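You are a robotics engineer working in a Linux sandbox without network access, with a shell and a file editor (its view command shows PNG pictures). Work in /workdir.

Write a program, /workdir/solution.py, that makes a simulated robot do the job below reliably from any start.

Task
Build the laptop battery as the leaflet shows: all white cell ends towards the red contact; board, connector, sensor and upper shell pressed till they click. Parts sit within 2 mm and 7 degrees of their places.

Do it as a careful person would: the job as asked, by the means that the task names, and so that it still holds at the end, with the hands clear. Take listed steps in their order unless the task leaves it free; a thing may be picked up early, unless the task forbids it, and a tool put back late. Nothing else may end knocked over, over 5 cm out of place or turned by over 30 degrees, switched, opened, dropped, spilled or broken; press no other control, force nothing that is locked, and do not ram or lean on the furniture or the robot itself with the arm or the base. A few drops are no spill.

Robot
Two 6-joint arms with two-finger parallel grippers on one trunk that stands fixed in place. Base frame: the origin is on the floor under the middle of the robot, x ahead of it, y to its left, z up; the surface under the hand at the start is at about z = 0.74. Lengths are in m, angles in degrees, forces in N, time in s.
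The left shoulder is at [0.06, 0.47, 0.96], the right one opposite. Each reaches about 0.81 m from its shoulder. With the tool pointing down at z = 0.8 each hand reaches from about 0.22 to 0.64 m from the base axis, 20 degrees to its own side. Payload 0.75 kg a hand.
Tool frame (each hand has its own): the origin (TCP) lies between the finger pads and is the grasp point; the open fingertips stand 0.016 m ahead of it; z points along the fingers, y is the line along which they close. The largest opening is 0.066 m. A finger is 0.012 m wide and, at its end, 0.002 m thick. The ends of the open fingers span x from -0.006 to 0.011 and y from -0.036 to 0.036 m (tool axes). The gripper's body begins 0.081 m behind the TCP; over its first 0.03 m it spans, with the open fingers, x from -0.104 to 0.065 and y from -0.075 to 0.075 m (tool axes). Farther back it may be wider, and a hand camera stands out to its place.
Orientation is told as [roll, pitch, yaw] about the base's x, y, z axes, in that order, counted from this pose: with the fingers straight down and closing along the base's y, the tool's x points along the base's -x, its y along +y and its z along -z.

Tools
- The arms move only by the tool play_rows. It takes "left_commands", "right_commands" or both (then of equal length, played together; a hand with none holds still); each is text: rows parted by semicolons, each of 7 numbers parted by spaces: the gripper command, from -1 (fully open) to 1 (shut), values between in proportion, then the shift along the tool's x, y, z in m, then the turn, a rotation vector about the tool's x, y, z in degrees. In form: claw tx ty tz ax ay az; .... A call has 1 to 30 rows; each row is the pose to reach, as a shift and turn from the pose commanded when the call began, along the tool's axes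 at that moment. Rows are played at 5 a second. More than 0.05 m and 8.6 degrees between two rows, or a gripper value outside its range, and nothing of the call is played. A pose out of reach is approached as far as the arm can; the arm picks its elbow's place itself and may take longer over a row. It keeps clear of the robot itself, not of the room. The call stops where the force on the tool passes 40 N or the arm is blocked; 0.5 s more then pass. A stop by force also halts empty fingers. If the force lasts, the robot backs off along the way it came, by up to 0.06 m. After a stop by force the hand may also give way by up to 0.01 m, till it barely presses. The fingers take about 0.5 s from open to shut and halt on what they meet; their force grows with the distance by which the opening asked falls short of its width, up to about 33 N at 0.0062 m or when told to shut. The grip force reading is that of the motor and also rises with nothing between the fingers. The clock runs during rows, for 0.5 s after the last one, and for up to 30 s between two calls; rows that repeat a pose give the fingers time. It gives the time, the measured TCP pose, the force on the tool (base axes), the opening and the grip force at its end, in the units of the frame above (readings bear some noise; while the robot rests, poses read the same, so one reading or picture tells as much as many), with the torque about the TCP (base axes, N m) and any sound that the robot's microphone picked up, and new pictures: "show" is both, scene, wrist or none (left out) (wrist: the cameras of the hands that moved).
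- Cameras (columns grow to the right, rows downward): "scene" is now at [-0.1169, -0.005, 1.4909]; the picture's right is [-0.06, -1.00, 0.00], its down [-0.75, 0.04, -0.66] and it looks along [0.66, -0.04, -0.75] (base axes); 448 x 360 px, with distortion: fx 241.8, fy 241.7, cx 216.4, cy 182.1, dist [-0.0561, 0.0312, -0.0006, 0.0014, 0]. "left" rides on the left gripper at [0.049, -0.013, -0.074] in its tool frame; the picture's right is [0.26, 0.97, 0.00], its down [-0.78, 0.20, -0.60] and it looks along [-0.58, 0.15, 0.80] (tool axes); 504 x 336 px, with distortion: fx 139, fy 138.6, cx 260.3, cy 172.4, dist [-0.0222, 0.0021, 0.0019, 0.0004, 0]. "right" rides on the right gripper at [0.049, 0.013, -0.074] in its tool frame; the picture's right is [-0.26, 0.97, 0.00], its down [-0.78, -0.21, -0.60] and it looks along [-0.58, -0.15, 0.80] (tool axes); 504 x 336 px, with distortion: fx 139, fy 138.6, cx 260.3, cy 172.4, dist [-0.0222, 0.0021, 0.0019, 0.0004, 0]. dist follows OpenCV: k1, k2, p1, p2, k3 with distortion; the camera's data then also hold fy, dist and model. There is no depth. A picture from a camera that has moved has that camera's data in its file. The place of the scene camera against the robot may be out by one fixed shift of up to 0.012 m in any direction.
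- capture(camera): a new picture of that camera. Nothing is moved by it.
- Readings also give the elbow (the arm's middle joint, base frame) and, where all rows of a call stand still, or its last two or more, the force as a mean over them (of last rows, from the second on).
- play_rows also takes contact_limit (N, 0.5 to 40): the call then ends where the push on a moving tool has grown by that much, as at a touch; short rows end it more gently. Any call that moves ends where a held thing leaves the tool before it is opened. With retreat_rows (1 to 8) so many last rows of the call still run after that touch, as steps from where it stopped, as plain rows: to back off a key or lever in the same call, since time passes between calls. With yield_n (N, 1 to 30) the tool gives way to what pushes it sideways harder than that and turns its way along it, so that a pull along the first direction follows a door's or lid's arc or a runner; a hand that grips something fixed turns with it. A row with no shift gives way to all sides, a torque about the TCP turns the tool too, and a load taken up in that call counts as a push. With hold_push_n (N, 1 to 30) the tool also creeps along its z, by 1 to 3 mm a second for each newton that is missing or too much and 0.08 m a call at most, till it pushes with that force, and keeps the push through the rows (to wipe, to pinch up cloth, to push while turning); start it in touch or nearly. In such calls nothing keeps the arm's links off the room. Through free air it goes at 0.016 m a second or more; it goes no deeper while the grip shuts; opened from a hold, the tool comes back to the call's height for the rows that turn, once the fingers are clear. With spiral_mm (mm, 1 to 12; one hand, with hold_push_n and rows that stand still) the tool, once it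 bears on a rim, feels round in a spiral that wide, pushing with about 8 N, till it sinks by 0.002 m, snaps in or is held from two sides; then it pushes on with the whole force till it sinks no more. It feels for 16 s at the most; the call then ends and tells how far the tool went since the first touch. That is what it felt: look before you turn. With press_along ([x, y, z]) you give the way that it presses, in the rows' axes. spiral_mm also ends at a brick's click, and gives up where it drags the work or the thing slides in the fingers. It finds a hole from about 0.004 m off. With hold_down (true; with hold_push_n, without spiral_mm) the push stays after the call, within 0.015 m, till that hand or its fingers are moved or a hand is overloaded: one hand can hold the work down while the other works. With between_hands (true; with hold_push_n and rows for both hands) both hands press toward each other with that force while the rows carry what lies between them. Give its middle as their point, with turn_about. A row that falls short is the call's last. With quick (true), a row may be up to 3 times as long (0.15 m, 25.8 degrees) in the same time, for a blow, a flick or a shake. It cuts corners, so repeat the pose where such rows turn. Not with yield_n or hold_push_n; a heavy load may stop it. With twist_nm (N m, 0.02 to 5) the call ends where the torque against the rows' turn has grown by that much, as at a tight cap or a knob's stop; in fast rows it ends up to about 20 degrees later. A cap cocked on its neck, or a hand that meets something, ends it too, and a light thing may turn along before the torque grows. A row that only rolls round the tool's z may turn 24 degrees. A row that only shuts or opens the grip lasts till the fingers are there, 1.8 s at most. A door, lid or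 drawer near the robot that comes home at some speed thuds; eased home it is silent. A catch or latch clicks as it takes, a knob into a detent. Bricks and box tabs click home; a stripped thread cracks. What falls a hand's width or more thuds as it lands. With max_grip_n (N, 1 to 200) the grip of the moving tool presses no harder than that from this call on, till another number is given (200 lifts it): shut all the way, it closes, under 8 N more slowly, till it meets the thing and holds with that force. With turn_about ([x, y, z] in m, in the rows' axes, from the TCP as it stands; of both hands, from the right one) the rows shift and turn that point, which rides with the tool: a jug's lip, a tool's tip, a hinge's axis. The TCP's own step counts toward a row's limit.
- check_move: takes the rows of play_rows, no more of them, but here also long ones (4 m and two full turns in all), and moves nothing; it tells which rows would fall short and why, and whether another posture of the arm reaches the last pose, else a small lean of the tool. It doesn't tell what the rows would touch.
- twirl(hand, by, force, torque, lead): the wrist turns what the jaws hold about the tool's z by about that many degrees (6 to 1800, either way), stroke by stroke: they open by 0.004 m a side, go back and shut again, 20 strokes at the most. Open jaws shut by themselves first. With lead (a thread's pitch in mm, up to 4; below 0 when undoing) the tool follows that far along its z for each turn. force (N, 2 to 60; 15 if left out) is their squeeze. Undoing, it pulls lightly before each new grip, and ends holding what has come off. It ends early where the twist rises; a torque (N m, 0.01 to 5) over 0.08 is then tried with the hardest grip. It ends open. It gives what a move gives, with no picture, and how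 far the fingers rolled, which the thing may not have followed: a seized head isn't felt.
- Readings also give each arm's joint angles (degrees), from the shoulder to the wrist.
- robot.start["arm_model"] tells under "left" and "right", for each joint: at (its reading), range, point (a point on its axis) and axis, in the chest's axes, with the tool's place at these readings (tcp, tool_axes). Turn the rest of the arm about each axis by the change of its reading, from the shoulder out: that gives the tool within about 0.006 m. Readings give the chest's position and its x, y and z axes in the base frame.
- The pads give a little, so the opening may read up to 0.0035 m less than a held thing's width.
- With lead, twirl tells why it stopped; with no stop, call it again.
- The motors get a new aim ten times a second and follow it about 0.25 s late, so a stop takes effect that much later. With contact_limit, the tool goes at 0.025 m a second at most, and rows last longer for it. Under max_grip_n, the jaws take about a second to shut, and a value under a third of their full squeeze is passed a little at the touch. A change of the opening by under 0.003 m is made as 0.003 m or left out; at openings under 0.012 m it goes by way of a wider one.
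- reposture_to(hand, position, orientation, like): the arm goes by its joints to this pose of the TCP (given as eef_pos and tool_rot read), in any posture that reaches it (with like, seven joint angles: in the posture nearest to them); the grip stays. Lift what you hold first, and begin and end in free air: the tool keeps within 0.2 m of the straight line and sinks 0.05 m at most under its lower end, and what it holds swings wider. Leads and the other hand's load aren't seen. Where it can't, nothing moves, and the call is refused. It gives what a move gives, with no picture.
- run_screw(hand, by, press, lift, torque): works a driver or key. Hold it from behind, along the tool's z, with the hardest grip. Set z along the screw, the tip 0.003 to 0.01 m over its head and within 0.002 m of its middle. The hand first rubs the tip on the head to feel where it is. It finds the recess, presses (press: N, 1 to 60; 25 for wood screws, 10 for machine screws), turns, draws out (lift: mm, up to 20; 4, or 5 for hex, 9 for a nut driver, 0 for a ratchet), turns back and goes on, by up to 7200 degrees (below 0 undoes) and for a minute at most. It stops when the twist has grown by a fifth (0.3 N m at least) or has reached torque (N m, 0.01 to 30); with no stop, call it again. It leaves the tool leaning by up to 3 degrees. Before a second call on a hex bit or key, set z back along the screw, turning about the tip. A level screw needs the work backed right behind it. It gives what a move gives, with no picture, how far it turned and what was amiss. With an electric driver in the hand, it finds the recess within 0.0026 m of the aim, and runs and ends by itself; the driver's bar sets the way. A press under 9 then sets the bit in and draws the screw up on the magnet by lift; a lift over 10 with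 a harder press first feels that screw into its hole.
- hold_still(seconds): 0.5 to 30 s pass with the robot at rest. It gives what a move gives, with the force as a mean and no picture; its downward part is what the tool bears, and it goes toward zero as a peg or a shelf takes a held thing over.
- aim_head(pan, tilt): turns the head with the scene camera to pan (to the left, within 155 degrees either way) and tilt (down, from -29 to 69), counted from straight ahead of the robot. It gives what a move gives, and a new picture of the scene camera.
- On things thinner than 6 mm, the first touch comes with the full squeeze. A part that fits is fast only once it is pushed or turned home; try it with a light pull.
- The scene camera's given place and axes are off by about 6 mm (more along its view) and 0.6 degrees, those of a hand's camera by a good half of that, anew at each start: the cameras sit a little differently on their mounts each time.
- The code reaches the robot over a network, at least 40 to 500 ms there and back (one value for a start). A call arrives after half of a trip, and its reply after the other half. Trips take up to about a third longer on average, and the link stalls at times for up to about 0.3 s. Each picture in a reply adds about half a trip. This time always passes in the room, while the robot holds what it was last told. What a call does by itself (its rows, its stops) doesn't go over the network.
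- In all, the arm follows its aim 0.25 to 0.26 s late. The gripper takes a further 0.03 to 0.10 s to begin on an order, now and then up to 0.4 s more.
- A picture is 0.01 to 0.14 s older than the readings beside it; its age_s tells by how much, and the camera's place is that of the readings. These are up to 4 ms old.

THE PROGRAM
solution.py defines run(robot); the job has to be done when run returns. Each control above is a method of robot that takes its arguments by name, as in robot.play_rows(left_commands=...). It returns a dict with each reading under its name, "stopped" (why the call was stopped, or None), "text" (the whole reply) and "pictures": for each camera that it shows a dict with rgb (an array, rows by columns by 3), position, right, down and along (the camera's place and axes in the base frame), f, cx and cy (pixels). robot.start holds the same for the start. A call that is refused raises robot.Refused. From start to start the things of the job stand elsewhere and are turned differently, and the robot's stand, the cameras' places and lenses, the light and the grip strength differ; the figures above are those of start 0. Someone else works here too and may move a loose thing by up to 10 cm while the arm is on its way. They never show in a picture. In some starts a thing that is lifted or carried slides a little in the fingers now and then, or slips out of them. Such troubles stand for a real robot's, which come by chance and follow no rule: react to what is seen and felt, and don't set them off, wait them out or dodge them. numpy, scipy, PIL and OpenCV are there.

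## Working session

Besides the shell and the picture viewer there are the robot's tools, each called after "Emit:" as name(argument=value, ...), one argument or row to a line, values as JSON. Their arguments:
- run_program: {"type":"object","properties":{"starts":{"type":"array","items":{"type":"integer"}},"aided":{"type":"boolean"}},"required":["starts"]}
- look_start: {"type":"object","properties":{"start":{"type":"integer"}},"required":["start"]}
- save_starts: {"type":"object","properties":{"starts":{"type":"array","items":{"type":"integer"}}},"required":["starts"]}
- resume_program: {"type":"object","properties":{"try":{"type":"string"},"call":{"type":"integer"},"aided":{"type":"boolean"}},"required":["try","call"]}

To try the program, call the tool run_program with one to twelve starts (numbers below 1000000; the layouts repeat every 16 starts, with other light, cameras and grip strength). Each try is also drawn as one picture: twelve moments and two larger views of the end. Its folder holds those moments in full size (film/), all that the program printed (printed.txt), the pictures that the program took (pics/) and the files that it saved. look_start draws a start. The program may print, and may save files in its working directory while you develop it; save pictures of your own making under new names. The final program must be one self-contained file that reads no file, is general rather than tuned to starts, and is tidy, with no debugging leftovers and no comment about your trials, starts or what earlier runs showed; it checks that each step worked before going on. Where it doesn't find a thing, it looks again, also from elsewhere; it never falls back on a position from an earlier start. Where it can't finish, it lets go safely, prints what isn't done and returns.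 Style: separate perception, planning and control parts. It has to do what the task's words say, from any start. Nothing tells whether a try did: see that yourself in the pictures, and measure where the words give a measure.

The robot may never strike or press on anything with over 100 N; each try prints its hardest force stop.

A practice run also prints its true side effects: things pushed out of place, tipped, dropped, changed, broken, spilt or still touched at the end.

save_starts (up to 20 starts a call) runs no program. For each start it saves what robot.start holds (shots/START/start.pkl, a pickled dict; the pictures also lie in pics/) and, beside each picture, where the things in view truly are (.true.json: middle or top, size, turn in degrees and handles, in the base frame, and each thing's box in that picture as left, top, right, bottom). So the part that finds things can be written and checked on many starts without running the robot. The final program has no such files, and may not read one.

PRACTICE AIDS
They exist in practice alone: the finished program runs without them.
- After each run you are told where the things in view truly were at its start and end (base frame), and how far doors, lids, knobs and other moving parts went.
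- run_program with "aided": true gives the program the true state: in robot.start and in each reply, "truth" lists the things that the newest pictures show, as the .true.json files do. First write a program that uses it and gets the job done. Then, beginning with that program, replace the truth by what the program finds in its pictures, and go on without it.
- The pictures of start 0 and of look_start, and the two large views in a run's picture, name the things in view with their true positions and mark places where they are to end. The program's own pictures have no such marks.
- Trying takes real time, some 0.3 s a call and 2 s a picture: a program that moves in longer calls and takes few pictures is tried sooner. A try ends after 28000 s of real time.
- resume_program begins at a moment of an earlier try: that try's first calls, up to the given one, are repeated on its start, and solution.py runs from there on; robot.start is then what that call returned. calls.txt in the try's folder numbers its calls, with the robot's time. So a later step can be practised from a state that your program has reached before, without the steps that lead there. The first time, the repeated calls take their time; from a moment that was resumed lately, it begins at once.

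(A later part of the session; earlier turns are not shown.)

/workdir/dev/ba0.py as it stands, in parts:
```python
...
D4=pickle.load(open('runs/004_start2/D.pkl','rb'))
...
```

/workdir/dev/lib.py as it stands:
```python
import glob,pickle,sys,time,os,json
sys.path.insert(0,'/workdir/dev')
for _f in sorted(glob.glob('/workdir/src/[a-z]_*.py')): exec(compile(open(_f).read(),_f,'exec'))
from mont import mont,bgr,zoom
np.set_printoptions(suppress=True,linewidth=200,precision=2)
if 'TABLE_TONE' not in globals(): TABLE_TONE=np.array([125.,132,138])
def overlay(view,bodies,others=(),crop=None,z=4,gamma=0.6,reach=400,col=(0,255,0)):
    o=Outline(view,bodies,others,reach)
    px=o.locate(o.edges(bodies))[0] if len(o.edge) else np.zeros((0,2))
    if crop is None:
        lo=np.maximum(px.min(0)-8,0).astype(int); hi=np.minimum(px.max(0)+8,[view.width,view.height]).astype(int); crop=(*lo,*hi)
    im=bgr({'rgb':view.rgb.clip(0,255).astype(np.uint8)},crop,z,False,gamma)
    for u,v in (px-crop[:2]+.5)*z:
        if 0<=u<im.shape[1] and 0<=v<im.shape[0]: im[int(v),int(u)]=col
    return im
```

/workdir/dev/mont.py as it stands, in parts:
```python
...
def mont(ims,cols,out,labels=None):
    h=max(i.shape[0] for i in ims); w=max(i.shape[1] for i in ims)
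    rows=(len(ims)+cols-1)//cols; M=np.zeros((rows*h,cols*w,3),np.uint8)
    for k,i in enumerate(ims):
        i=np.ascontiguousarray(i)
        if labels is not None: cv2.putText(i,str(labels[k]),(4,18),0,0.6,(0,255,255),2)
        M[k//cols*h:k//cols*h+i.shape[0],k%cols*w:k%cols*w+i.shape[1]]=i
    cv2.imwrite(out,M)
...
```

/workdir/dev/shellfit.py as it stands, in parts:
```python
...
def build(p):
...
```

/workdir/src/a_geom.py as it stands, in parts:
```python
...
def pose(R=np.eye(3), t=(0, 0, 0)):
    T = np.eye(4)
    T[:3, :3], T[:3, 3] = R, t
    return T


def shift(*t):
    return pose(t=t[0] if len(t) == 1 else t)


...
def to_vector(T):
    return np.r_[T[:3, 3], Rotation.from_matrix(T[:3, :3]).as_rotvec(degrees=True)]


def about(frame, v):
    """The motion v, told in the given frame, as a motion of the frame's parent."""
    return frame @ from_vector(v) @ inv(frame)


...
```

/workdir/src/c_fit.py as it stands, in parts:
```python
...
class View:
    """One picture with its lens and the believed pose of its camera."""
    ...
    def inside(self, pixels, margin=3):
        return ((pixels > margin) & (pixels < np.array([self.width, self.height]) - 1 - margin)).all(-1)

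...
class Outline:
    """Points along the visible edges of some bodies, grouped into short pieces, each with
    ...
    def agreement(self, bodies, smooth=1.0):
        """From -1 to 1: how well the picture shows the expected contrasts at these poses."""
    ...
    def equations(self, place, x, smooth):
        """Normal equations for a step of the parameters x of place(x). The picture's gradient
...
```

View /workdir/v/a.png

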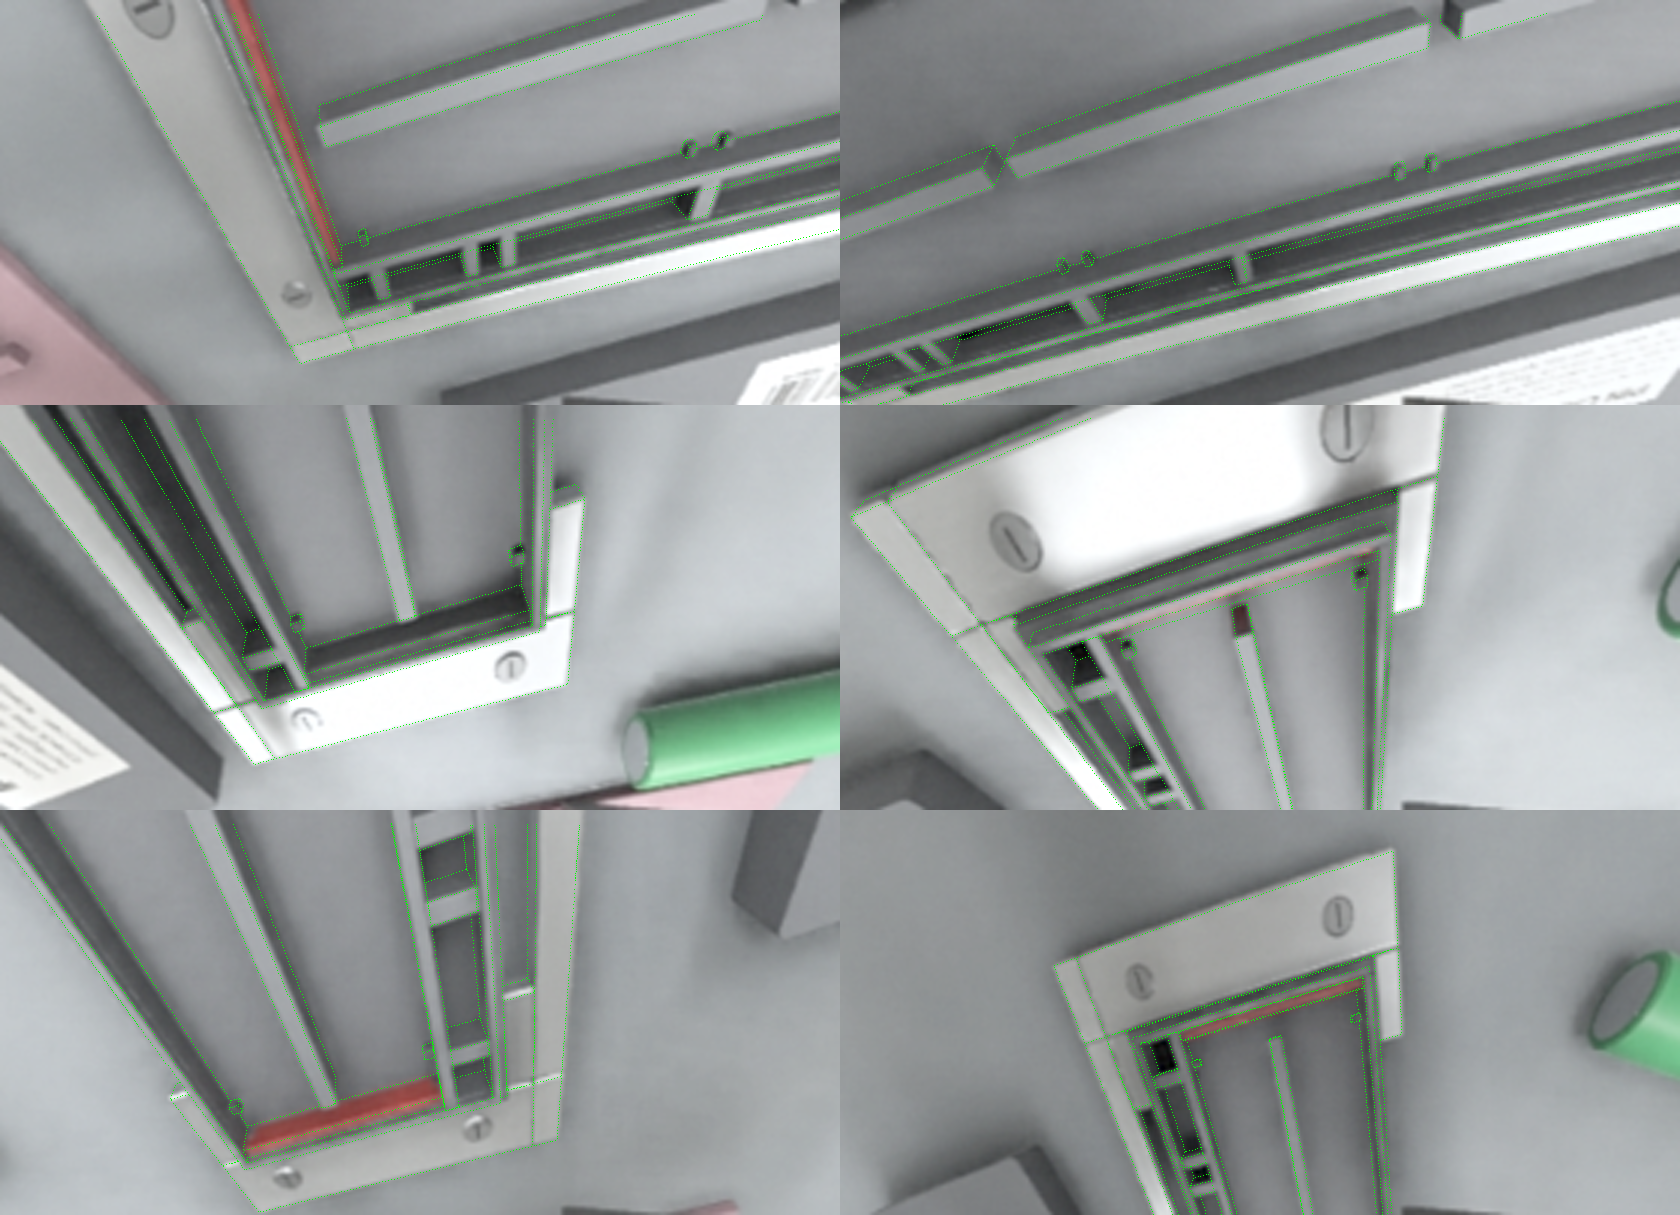

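```bash
cd /workdir; cat >> src/c_fit.py <<'E'


def refine(view, place, x, spread, others=(), smoothing=(1.2, 0.6), reach=260.0):
    """Fit the parameters of place(x), a list of (shape, pose), to the picture. They are
    expected within `spread` of zero. Gives them, their covariance and the fit's agreement."""
    x, prior = np.array(x, float), np.diag(1.0 / np.square(spread))
    for smooth in smoothing:
        outline = Outline(view, place(x), others, reach)
        for _ in range(5):
            H, g, _ = outline.equations(place, x, smooth)
            step = np.linalg.solve(H + prior, g - prior @ x)
            x += 1.3 * step
            if step @ H @ step < 1.0:
                break
    return x, np.linalg.inv(H + prior), outline.agreement(place(x), smooth)
E
cat > dev/shellfit2.py <<'E'
from shellfit import *
D=pickle.load(open('runs/006_start2/D.pkl','rb')); D4=pickle.load(open('runs/004_start2/D.pkl','rb'))
P=lambda k:D[k][1]['pictures']['right'] if k<100 else D4[k-100][1]['pictures']['right']
p,poses=pickle.load(open('dev/shell1.pkl','rb')); p['zw']=p['zc']=p['zr']=10.2
S=shift(448,-90,740); VW={}
sh=build(p)
for k in [0,1,2,3,4,5,6,7,8,9,10,11,12,105,107,109,110,111,112,113]:
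    v=View(P(k),0.7); v.height0=v.height
    v.inside=lambda px,margin=3,v=v: View.inside(v,px,margin)&(px[...,1]<(128 if margin else 300))
    t=time.time()
    if k in poses: v.pose=poses[k]; x0=np.zeros(6); F=v.pose
    else:
        F=pose(t=v.pose[:3,3]); 
        o=Outline(v,[(sh,S)],reach=200)
        c=[(o.agreement([(sh,about(shift(448,v.pose[1,3],740),[dx,dy,0,0,0,a])@S)],1.5),dx,dy,a) for dx in range(-12,13,2) for dy in range(-12,13,3) for a in (-4,-2,0,2)]
        b=max(c); v.pose=inv(about(shift(448,v.pose[1,3],740),[b[1],b[2],0,0,0,b[3]]))@v.pose
    F=pose(t=v.pose[:3,3])
    x,C,a=refine(v,lambda x:[(sh,about(F,x)@S)],np.zeros(6),[8,8,8,4,4,4],smoothing=(2,1.2,0.6),reach=200)
    v.pose=inv(about(F,x))@v.pose; VW[k]=v
    print(k,x,np.sqrt(np.diag(C)),round(a,2),'err',to_vector(shift(-v.told[:3,3])@v.pose@inv(v.told)@shift(v.told[:3,3])),round(time.time()-t,1))
N=[n for n in p if n not in('sx','sy','sr','bx','by')]
p0=dict(p)
for it in range(6):
    n=len(N); Hs=np.zeros((n,n)); gs=np.zeros(n); per={}
    cache={}
    def shp(x):
        key=tuple(x)
        if key not in cache: cache[key]=build({**p,**{a:p[a]+b for a,b in zip(N,x)}})
        return cache[key]
    ex=[]
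    for k,v in VW.items():
        F=pose(t=v.pose[:3,3]); pl=lambda x:[(shp(x[6:]),about(F,x[:6])@S)]
        x=np.zeros(6+n); H,g,e=Outline(v,pl(x),reach=170).equations(pl,x,0.5); ex.append(e)
        A=np.linalg.inv(H[:6,:6]+np.eye(6)*.1); Hs+=H[6:,6:]-H[6:,:6]@A@H[:6,6:]; gs+=g[6:]-H[6:,:6]@A@g[:6]; per[k]=(A,H,g,F)
    w=np.array([1e4 if a in('top',) else 4 for a in N]); 
    dx=np.linalg.solve(Hs+np.diag(w),gs-w*np.array([p[a]-p0[a] for a in N]))
    for a,b in zip(N,dx): p[a]+=1.3*b
    for k,(A,H,g,F) in per.items(): VW[k].pose=inv(about(F,1.3*A@(g[:6]-H[:6,6:]@dx)))@VW[k].pose
    print(np.mean(ex),abs(dx).max())
print({k:round(float(v),2) for k,v in p.items()})
for b in (0.3,0.5,0.7,0.9):
    ex=[]
    for v in VW.values():
        v.blur=b; v._slopes={}; pl=lambda x,sh=build(p):[(sh,S)]; ex.append(Outline(v,pl(0),reach=170).equations(pl,np.zeros(1),0.5)[2])
    print(b,np.mean(ex))
pickle.dump((p,{k:v.pose for k,v in VW.items()}),open('dev/shell2.pkl','wb'))
mont([overlay(VW[8],[(build(p),S)],crop=(160,10,320,135),z=5),overlay(VW[0],[(build(p),S)],crop=(210,10,370,135),z=5),overlay(VW[5],[(build(p),S)],crop=(160,0,320,125),z=5),overlay(VW[9],[(build(p),S)],crop=(160,0,320,125),z=5)],2,'v/a.png')
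E
time python3 dev/shellfit2.py
```

```text
0 [-0.47 -3.    0.32  1.52 -0.11  0.65] [0.19 0.22 0.22 0.1  0.14 0.06] 0.51 err [-6.05  1.18  0.34 -0.23 -1.66  1.85] 0.9
1 [ 3.79 -1.73 -1.22  0.27  1.39  0.25] [0.15 0.19 0.12 0.08 0.11 0.04] 0.39 err [-5.8   0.88  1.12 -0.3  -1.39  1.75] 2.7
2 [ 0.57  1.58  0.07 -0.46  0.3  -0.2 ] [0.14 0.18 0.08 0.04 0.09 0.02] 0.42 err [-5.82  1.11  1.49 -0.34 -1.18  1.62] 1.1
3 [ 4.72  0.31 -0.04  0.38  2.18  0.62] [0.17 0.22 0.14 0.07 0.12 0.03] 0.43 err [-6.81  1.86 -0.14 -0.42 -2.18  1.38] 2.4
4 [ 0.48  1.23  1.1  -0.56  0.48 -0.04] [0.22 0.16 0.23 0.1  0.16 0.04] 0.4 err [-7.05  2.42 -1.46 -1.16 -2.87  0.75] 0.6
5 [-0.75 -0.5   0.21  0.08 -0.36 -0.22] [0.23 0.33 0.16 0.2  0.14 0.11] 0.44 err [-1.05  2.03  0.19 -1.34 -1.83  0.42] 0.6
6 [ 3.03 -0.24 -0.02  0.76  2.14 -0.53] [0.15 0.48 0.13 0.22 0.12 0.09] 0.37 err [ -1.03 -11.79  -0.09  -0.76  -2.14   0.53] 1.6
7 [ 3.29 -0.04  0.07  0.85  2.35 -0.61] [0.18 0.31 0.14 0.21 0.14 0.08] 0.34 err [ -1.29 -12.    -0.21  -0.85  -2.35   0.61] 1.6
8 [ 1.4   0.76  1.01 -1.04  0.83  0.43] [0.33 0.3  0.18 0.25 0.2  0.09] 0.42 err [-1.46 -0.57 -0.24 -0.85 -2.25  0.65] 0.5
9 [-0.2   0.31 -0.09 -0.03 -0.39 -0.03] [0.22 0.3  0.14 0.19 0.15 0.1 ] 0.38 err [-2.54  4.48  2.07  0.53  0.04  1.37] 0.5
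10 [-2.86  0.56 -1.92 -0.19 -1.81  0.65] [0.38 0.5  0.2  0.29 0.23 0.08] 0.37 err [ 0.48 11.96  1.82  0.22  1.81  1.35] 1.5
11 [ 1.1   2.2  -1.68 -0.21  0.27  0.94] [0.52 0.42 0.26 0.16 0.26 0.05] 0.4 err [-1.38  5.06  1.67  0.21 -0.28  1.06] 1.9
12 [-1.91 -0.3  -0.94  1.14 -1.26  0.85] [0.43 0.54 0.25 0.21 0.22 0.05] 0.38 err [ 1.6  10.4   0.89 -1.12  1.28  1.15] 2.0
105 [ 4.08 -1.63 -0.37  0.9   1.58  0.75] [0.27 0.39 0.19 0.14 0.13 0.04] 0.4 err [-4.05  0.79  0.23 -0.93 -1.57  1.25] 2.8
107 [ 2.96 -3.41 -1.07  1.02  1.01  0.96] [0.29 0.38 0.1  0.1  0.14 0.03] 0.36 err [-2.9   2.42  0.95 -1.03 -0.99  1.04] 2.6
109 [ 2.77 -1.64  0.1   0.82  0.86 -0.78] [0.38 0.6  0.22 0.26 0.19 0.04] 0.34 err [-2.79  1.6  -0.17 -0.82 -0.86  0.78] 2.2
110 [ 1.52  1.09  0.33 -0.66  0.74  0.27] [0.87 1.05 0.19 0.51 0.41 0.1 ] 0.44 err [ 2.3   0.62  1.71  0.05 -0.78  1.18] 0.5
111 [-1.9   0.2   0.26  0.16 -0.98  0.23] [0.65 0.9  0.24 0.41 0.32 0.1 ] 0.29 err [ 0.61  1.5   1.55 -0.6  -1.41  0.99] 0.7
112 [-4.   -0.93 -2.34  0.54 -1.96  0.59] [0.62 1.08 0.2  0.47 0.29 0.09] 0.31 err [ 1.77 10.52  2.19 -0.5   1.97  1.41] 1.6
113 [-2.23 -0.44 -2.11 -0.17 -1.25  0.79] [0.63 0.99 0.18 0.45 0.31 0.09] 0.38 err [0.07 6.95 2.06 0.19 1.25 1.21] 1.5
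0.6809697597306761 1.2426212666123932
0.7225554159711327 0.3898955529757565
0.7356806477489966 0.12177641813094509
0.7408880813068557 0.11211481800735615
0.7437578657571344 0.05903478473057354
0.7452675481135781 0.04942158327755697
{'zf': 2.28, 'ledge': 8.67, 'lipx': 26.22, 'lipy': 110.15, 'inx': 24.95, 'iny': 109.03, 'w0': 15.86, 'w1': 17.9, 'zw': 11.19, 'r0': -6.0, 'r1': -3.16, 'zr': 11.22, 'pitch': 70.01, 'gap': 2.31, 'nub': 1.67, 'nubd': 1.74, 'zn': 5.21, 'strip': 107.53, 'zs': 8.56, 'A0': -102.07, 'A1': -99.33, 'B0': -82.71, 'B1': -79.96, 'C0': -75.18, 'C1': -72.34, 'D0': -37.65, 'D1': -33.82, 'E0': -2.2, 'E1': 0.62, 'F0': 101.44, 'F1': 104.16, 'zc': 10.16, 'nz': 5.12, 'nx': 33.79, 'nxi': 29.16, 'ny': 127.7, 'nyi': 112.81, 'tab': 96.16, 'nb': 39.27, 'ox': 0.21, 'oy': 0.17, 'sx': 21.84, 'sy': 119.74, 'sr': 3.0, 'bx': 28.0, 'by': 112.0, 'top': 11.5}
0.3 0.821892467415317
0.5 0.7777105374354059
0.7 0.7463057452845565
0.9 0.6941262707704106
real	0m54.535s
user	1m13.986s
sys	0m2.109s
```

View /workdir/v/a.png

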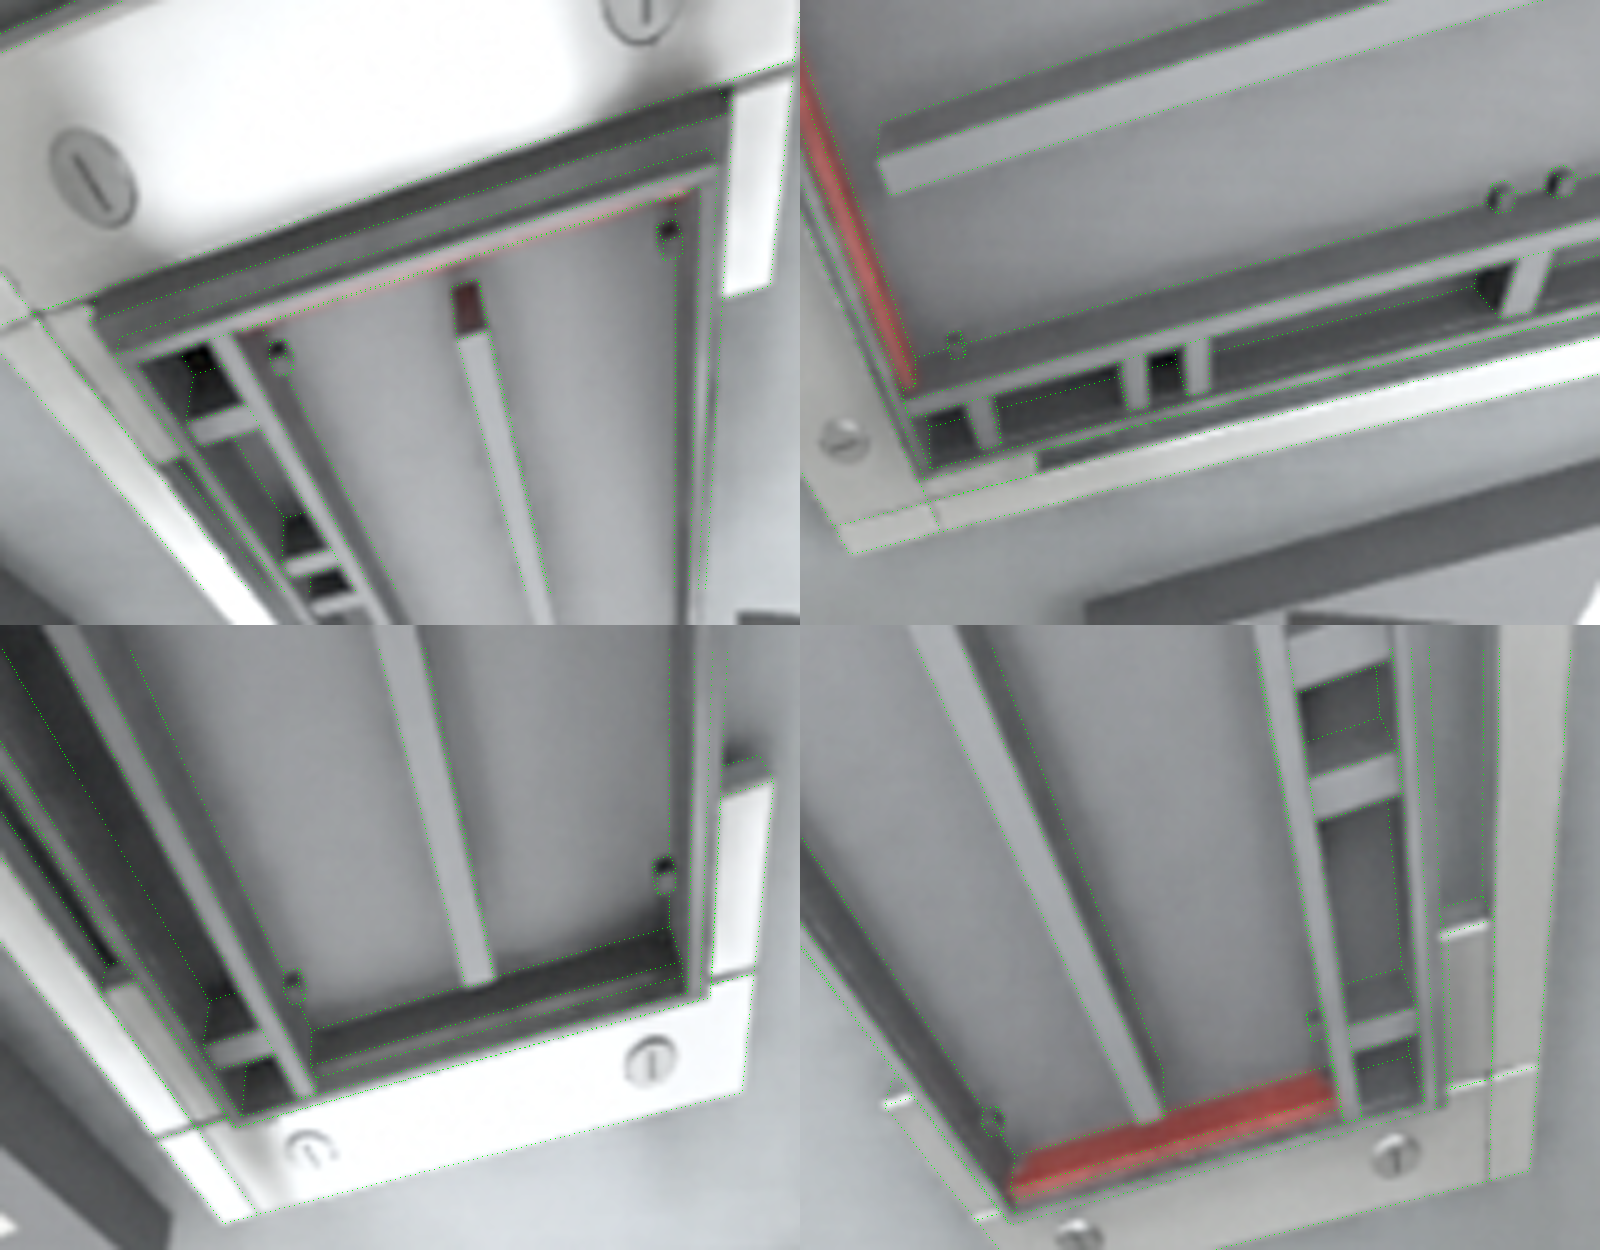

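```bash
cd /workdir; ls; ls dev src runs v | head -100; cat dev/base.py
```

```text
dev
pics
runs
shots
solution.py
src
start0
v
dev:
ba0.pkl
ba0.py
base.py
e1.py
kin0.py
lib.py
mont.py
shell1.pkl
shell2.pkl
shellfit.py
shellfit2.py

runs:
002_start1
003_start0
004_start2
005_start2
006_start2

src:
a_geom.py
c_fit.py

v:
a.png
b.png
c.png
m0.png
m1.png
m2.png
m3.png
import numpy as np, cv2, pickle, time, os
from scipy.spatial.transform import Rotation as Rot
np.set_printoptions(suppress=True,linewidth=200)
R0=np.diag([-1.,1,-1])
def rpy2R(r): return Rot.from_euler('xyz',r,degrees=True).as_matrix()@R0
def R2rpy(R): return Rot.from_matrix(R@R0).as_euler('xyz',degrees=True)
def camR(p): return np.array([p['right'],p['down'],p['along']],float).T
def project(p,P):
    P=np.atleast_2d(P); q=(P-np.array(p['position']))@camR(p)
    x,y=q[:,0]/q[:,2],q[:,1]/q[:,2]; k1,k2,p1,p2,k3=p['dist']; r2=x*x+y*y
    s=1+k1*r2+k2*r2*r2+k3*r2**3
    return np.c_[p['f']*(x*s+2*p1*x*y+p2*(r2+2*x*x))+p['cx'],p['fy']*(y*s+p1*(r2+2*y*y)+2*p2*x*y)+p['cy']]
def rays(p,uv):
    K=np.array([[p['f'],0,p['cx']],[0,p['fy'],p['cy']],[0,0,1]])
    n=cv2.undistortPointsIter(np.array(uv,float).reshape(-1,1,2),K,np.array(p['dist'],float),None,None,(3,40,1e-9)).reshape(-1,2)
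    return np.c_[n,np.ones(len(n))]@camR(p).T
def onplane(p,uv,z):
    d=rays(p,uv); o=np.array(p['position']); return o+d*((z-o[2])/d[:,2])[:,None]
class Arm:
    def __init__(s,robot,side):
        s.r=robot; s.side=side; s.read(robot.start); s.cp=s.p.copy(); s.cR=s.R.copy(); s.g=-1; s.log=[]
    def read(s,o):
        s.o=o; s.p=np.array(o[s.side+'_eef_pos']); s.R=rpy2R(o[s.side+'_tool_rot']); s.F=np.array(o[s.side+'_wrist_force']); s.gap=o[s.side+'_finger_gap']; s.q=np.array(o[s.side+'_joint angles'])
    def go(s,p=None,R=None,g=None,step=0.04,astep=8,hold=0,**kw):
        p=s.cp if p is None else np.array(p,float); R=s.cR if R is None else R
        if g is not None: s.g=g
        while True:
            d=s.cR.T@(p-s.cp); w=Rot.from_matrix(s.cR.T@R).as_rotvec(degrees=True)
            n=max(1,int(np.ceil(max(np.linalg.norm(d)/step,np.linalg.norm(w)/astep))))
            m=min(n,30-hold)
            fr=[(i+1)/n for i in range(m)]+[m/n]*hold
            rows=';'.join('%.3f %.5f %.5f %.5f %.3f %.3f %.3f'%(s.g,*(d*f),*(w*f)) for f in fr)
            o=s.r.play_rows(**{s.side+'_commands':rows},**kw)
            s.cp=s.cp+s.cR@d*fr[-1]; s.cR=s.cR@Rot.from_rotvec(w*fr[-1],degrees=True).as_matrix()
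            s.read(o)
            if m==n or o['stopped']: return o
    def rep(s,tag=''):
        e=(s.p-s.cp)*1000; w=Rot.from_matrix(s.R@s.cR.T).as_rotvec(degrees=True)
        print(tag,s.side,'t',s.o['t'],'p',np.round(s.p*1000,1),'err',np.round(e,1),'rot',np.round(w,1),'F',s.F,'gap',s.gap,'q',s.q,s.o['stopped'] or '')
def Rx(a): return Rot.from_euler('x',a,degrees=True).as_matrix()
def Ry(a): return Rot.from_euler('y',a,degrees=True).as_matrix()
def Rz(a): return Rot.from_euler('z',a,degrees=True).as_matrix()
def ik(side,p,R):
    s=1 if side=='right' else -1
    w=np.array(p)-0.2*R[:,2]-[0.06,-s*0.47,0.96]
    a1=np.degrees(np.arctan2(w[1],w[0])); r=np.hypot(w[0],w[1]); d=np.linalg.norm(w)
    L1=np.hypot(.0595,.3); L2=.3; o=np.degrees(np.arctan2(.0595,.3))
    c=(d*d-L1*L1-L2*L2)/(2*L1*L2)
    if c>1: return None
    e=np.degrees(np.arccos(c)); q4=e+o
    q2=np.degrees(np.arctan2(r,w[2])-np.arctan2(L2*np.sin(np.radians(e)),L1+L2*c))-o
    M=(Rz(a1)@Ry(q2+q4)).T@R
    a5,q6,a7=Rot.from_matrix(M).as_euler('ZYZ',degrees=True)
    return np.array([s*a1,q2,0,q4,s*a5,q6,s*a7])
```

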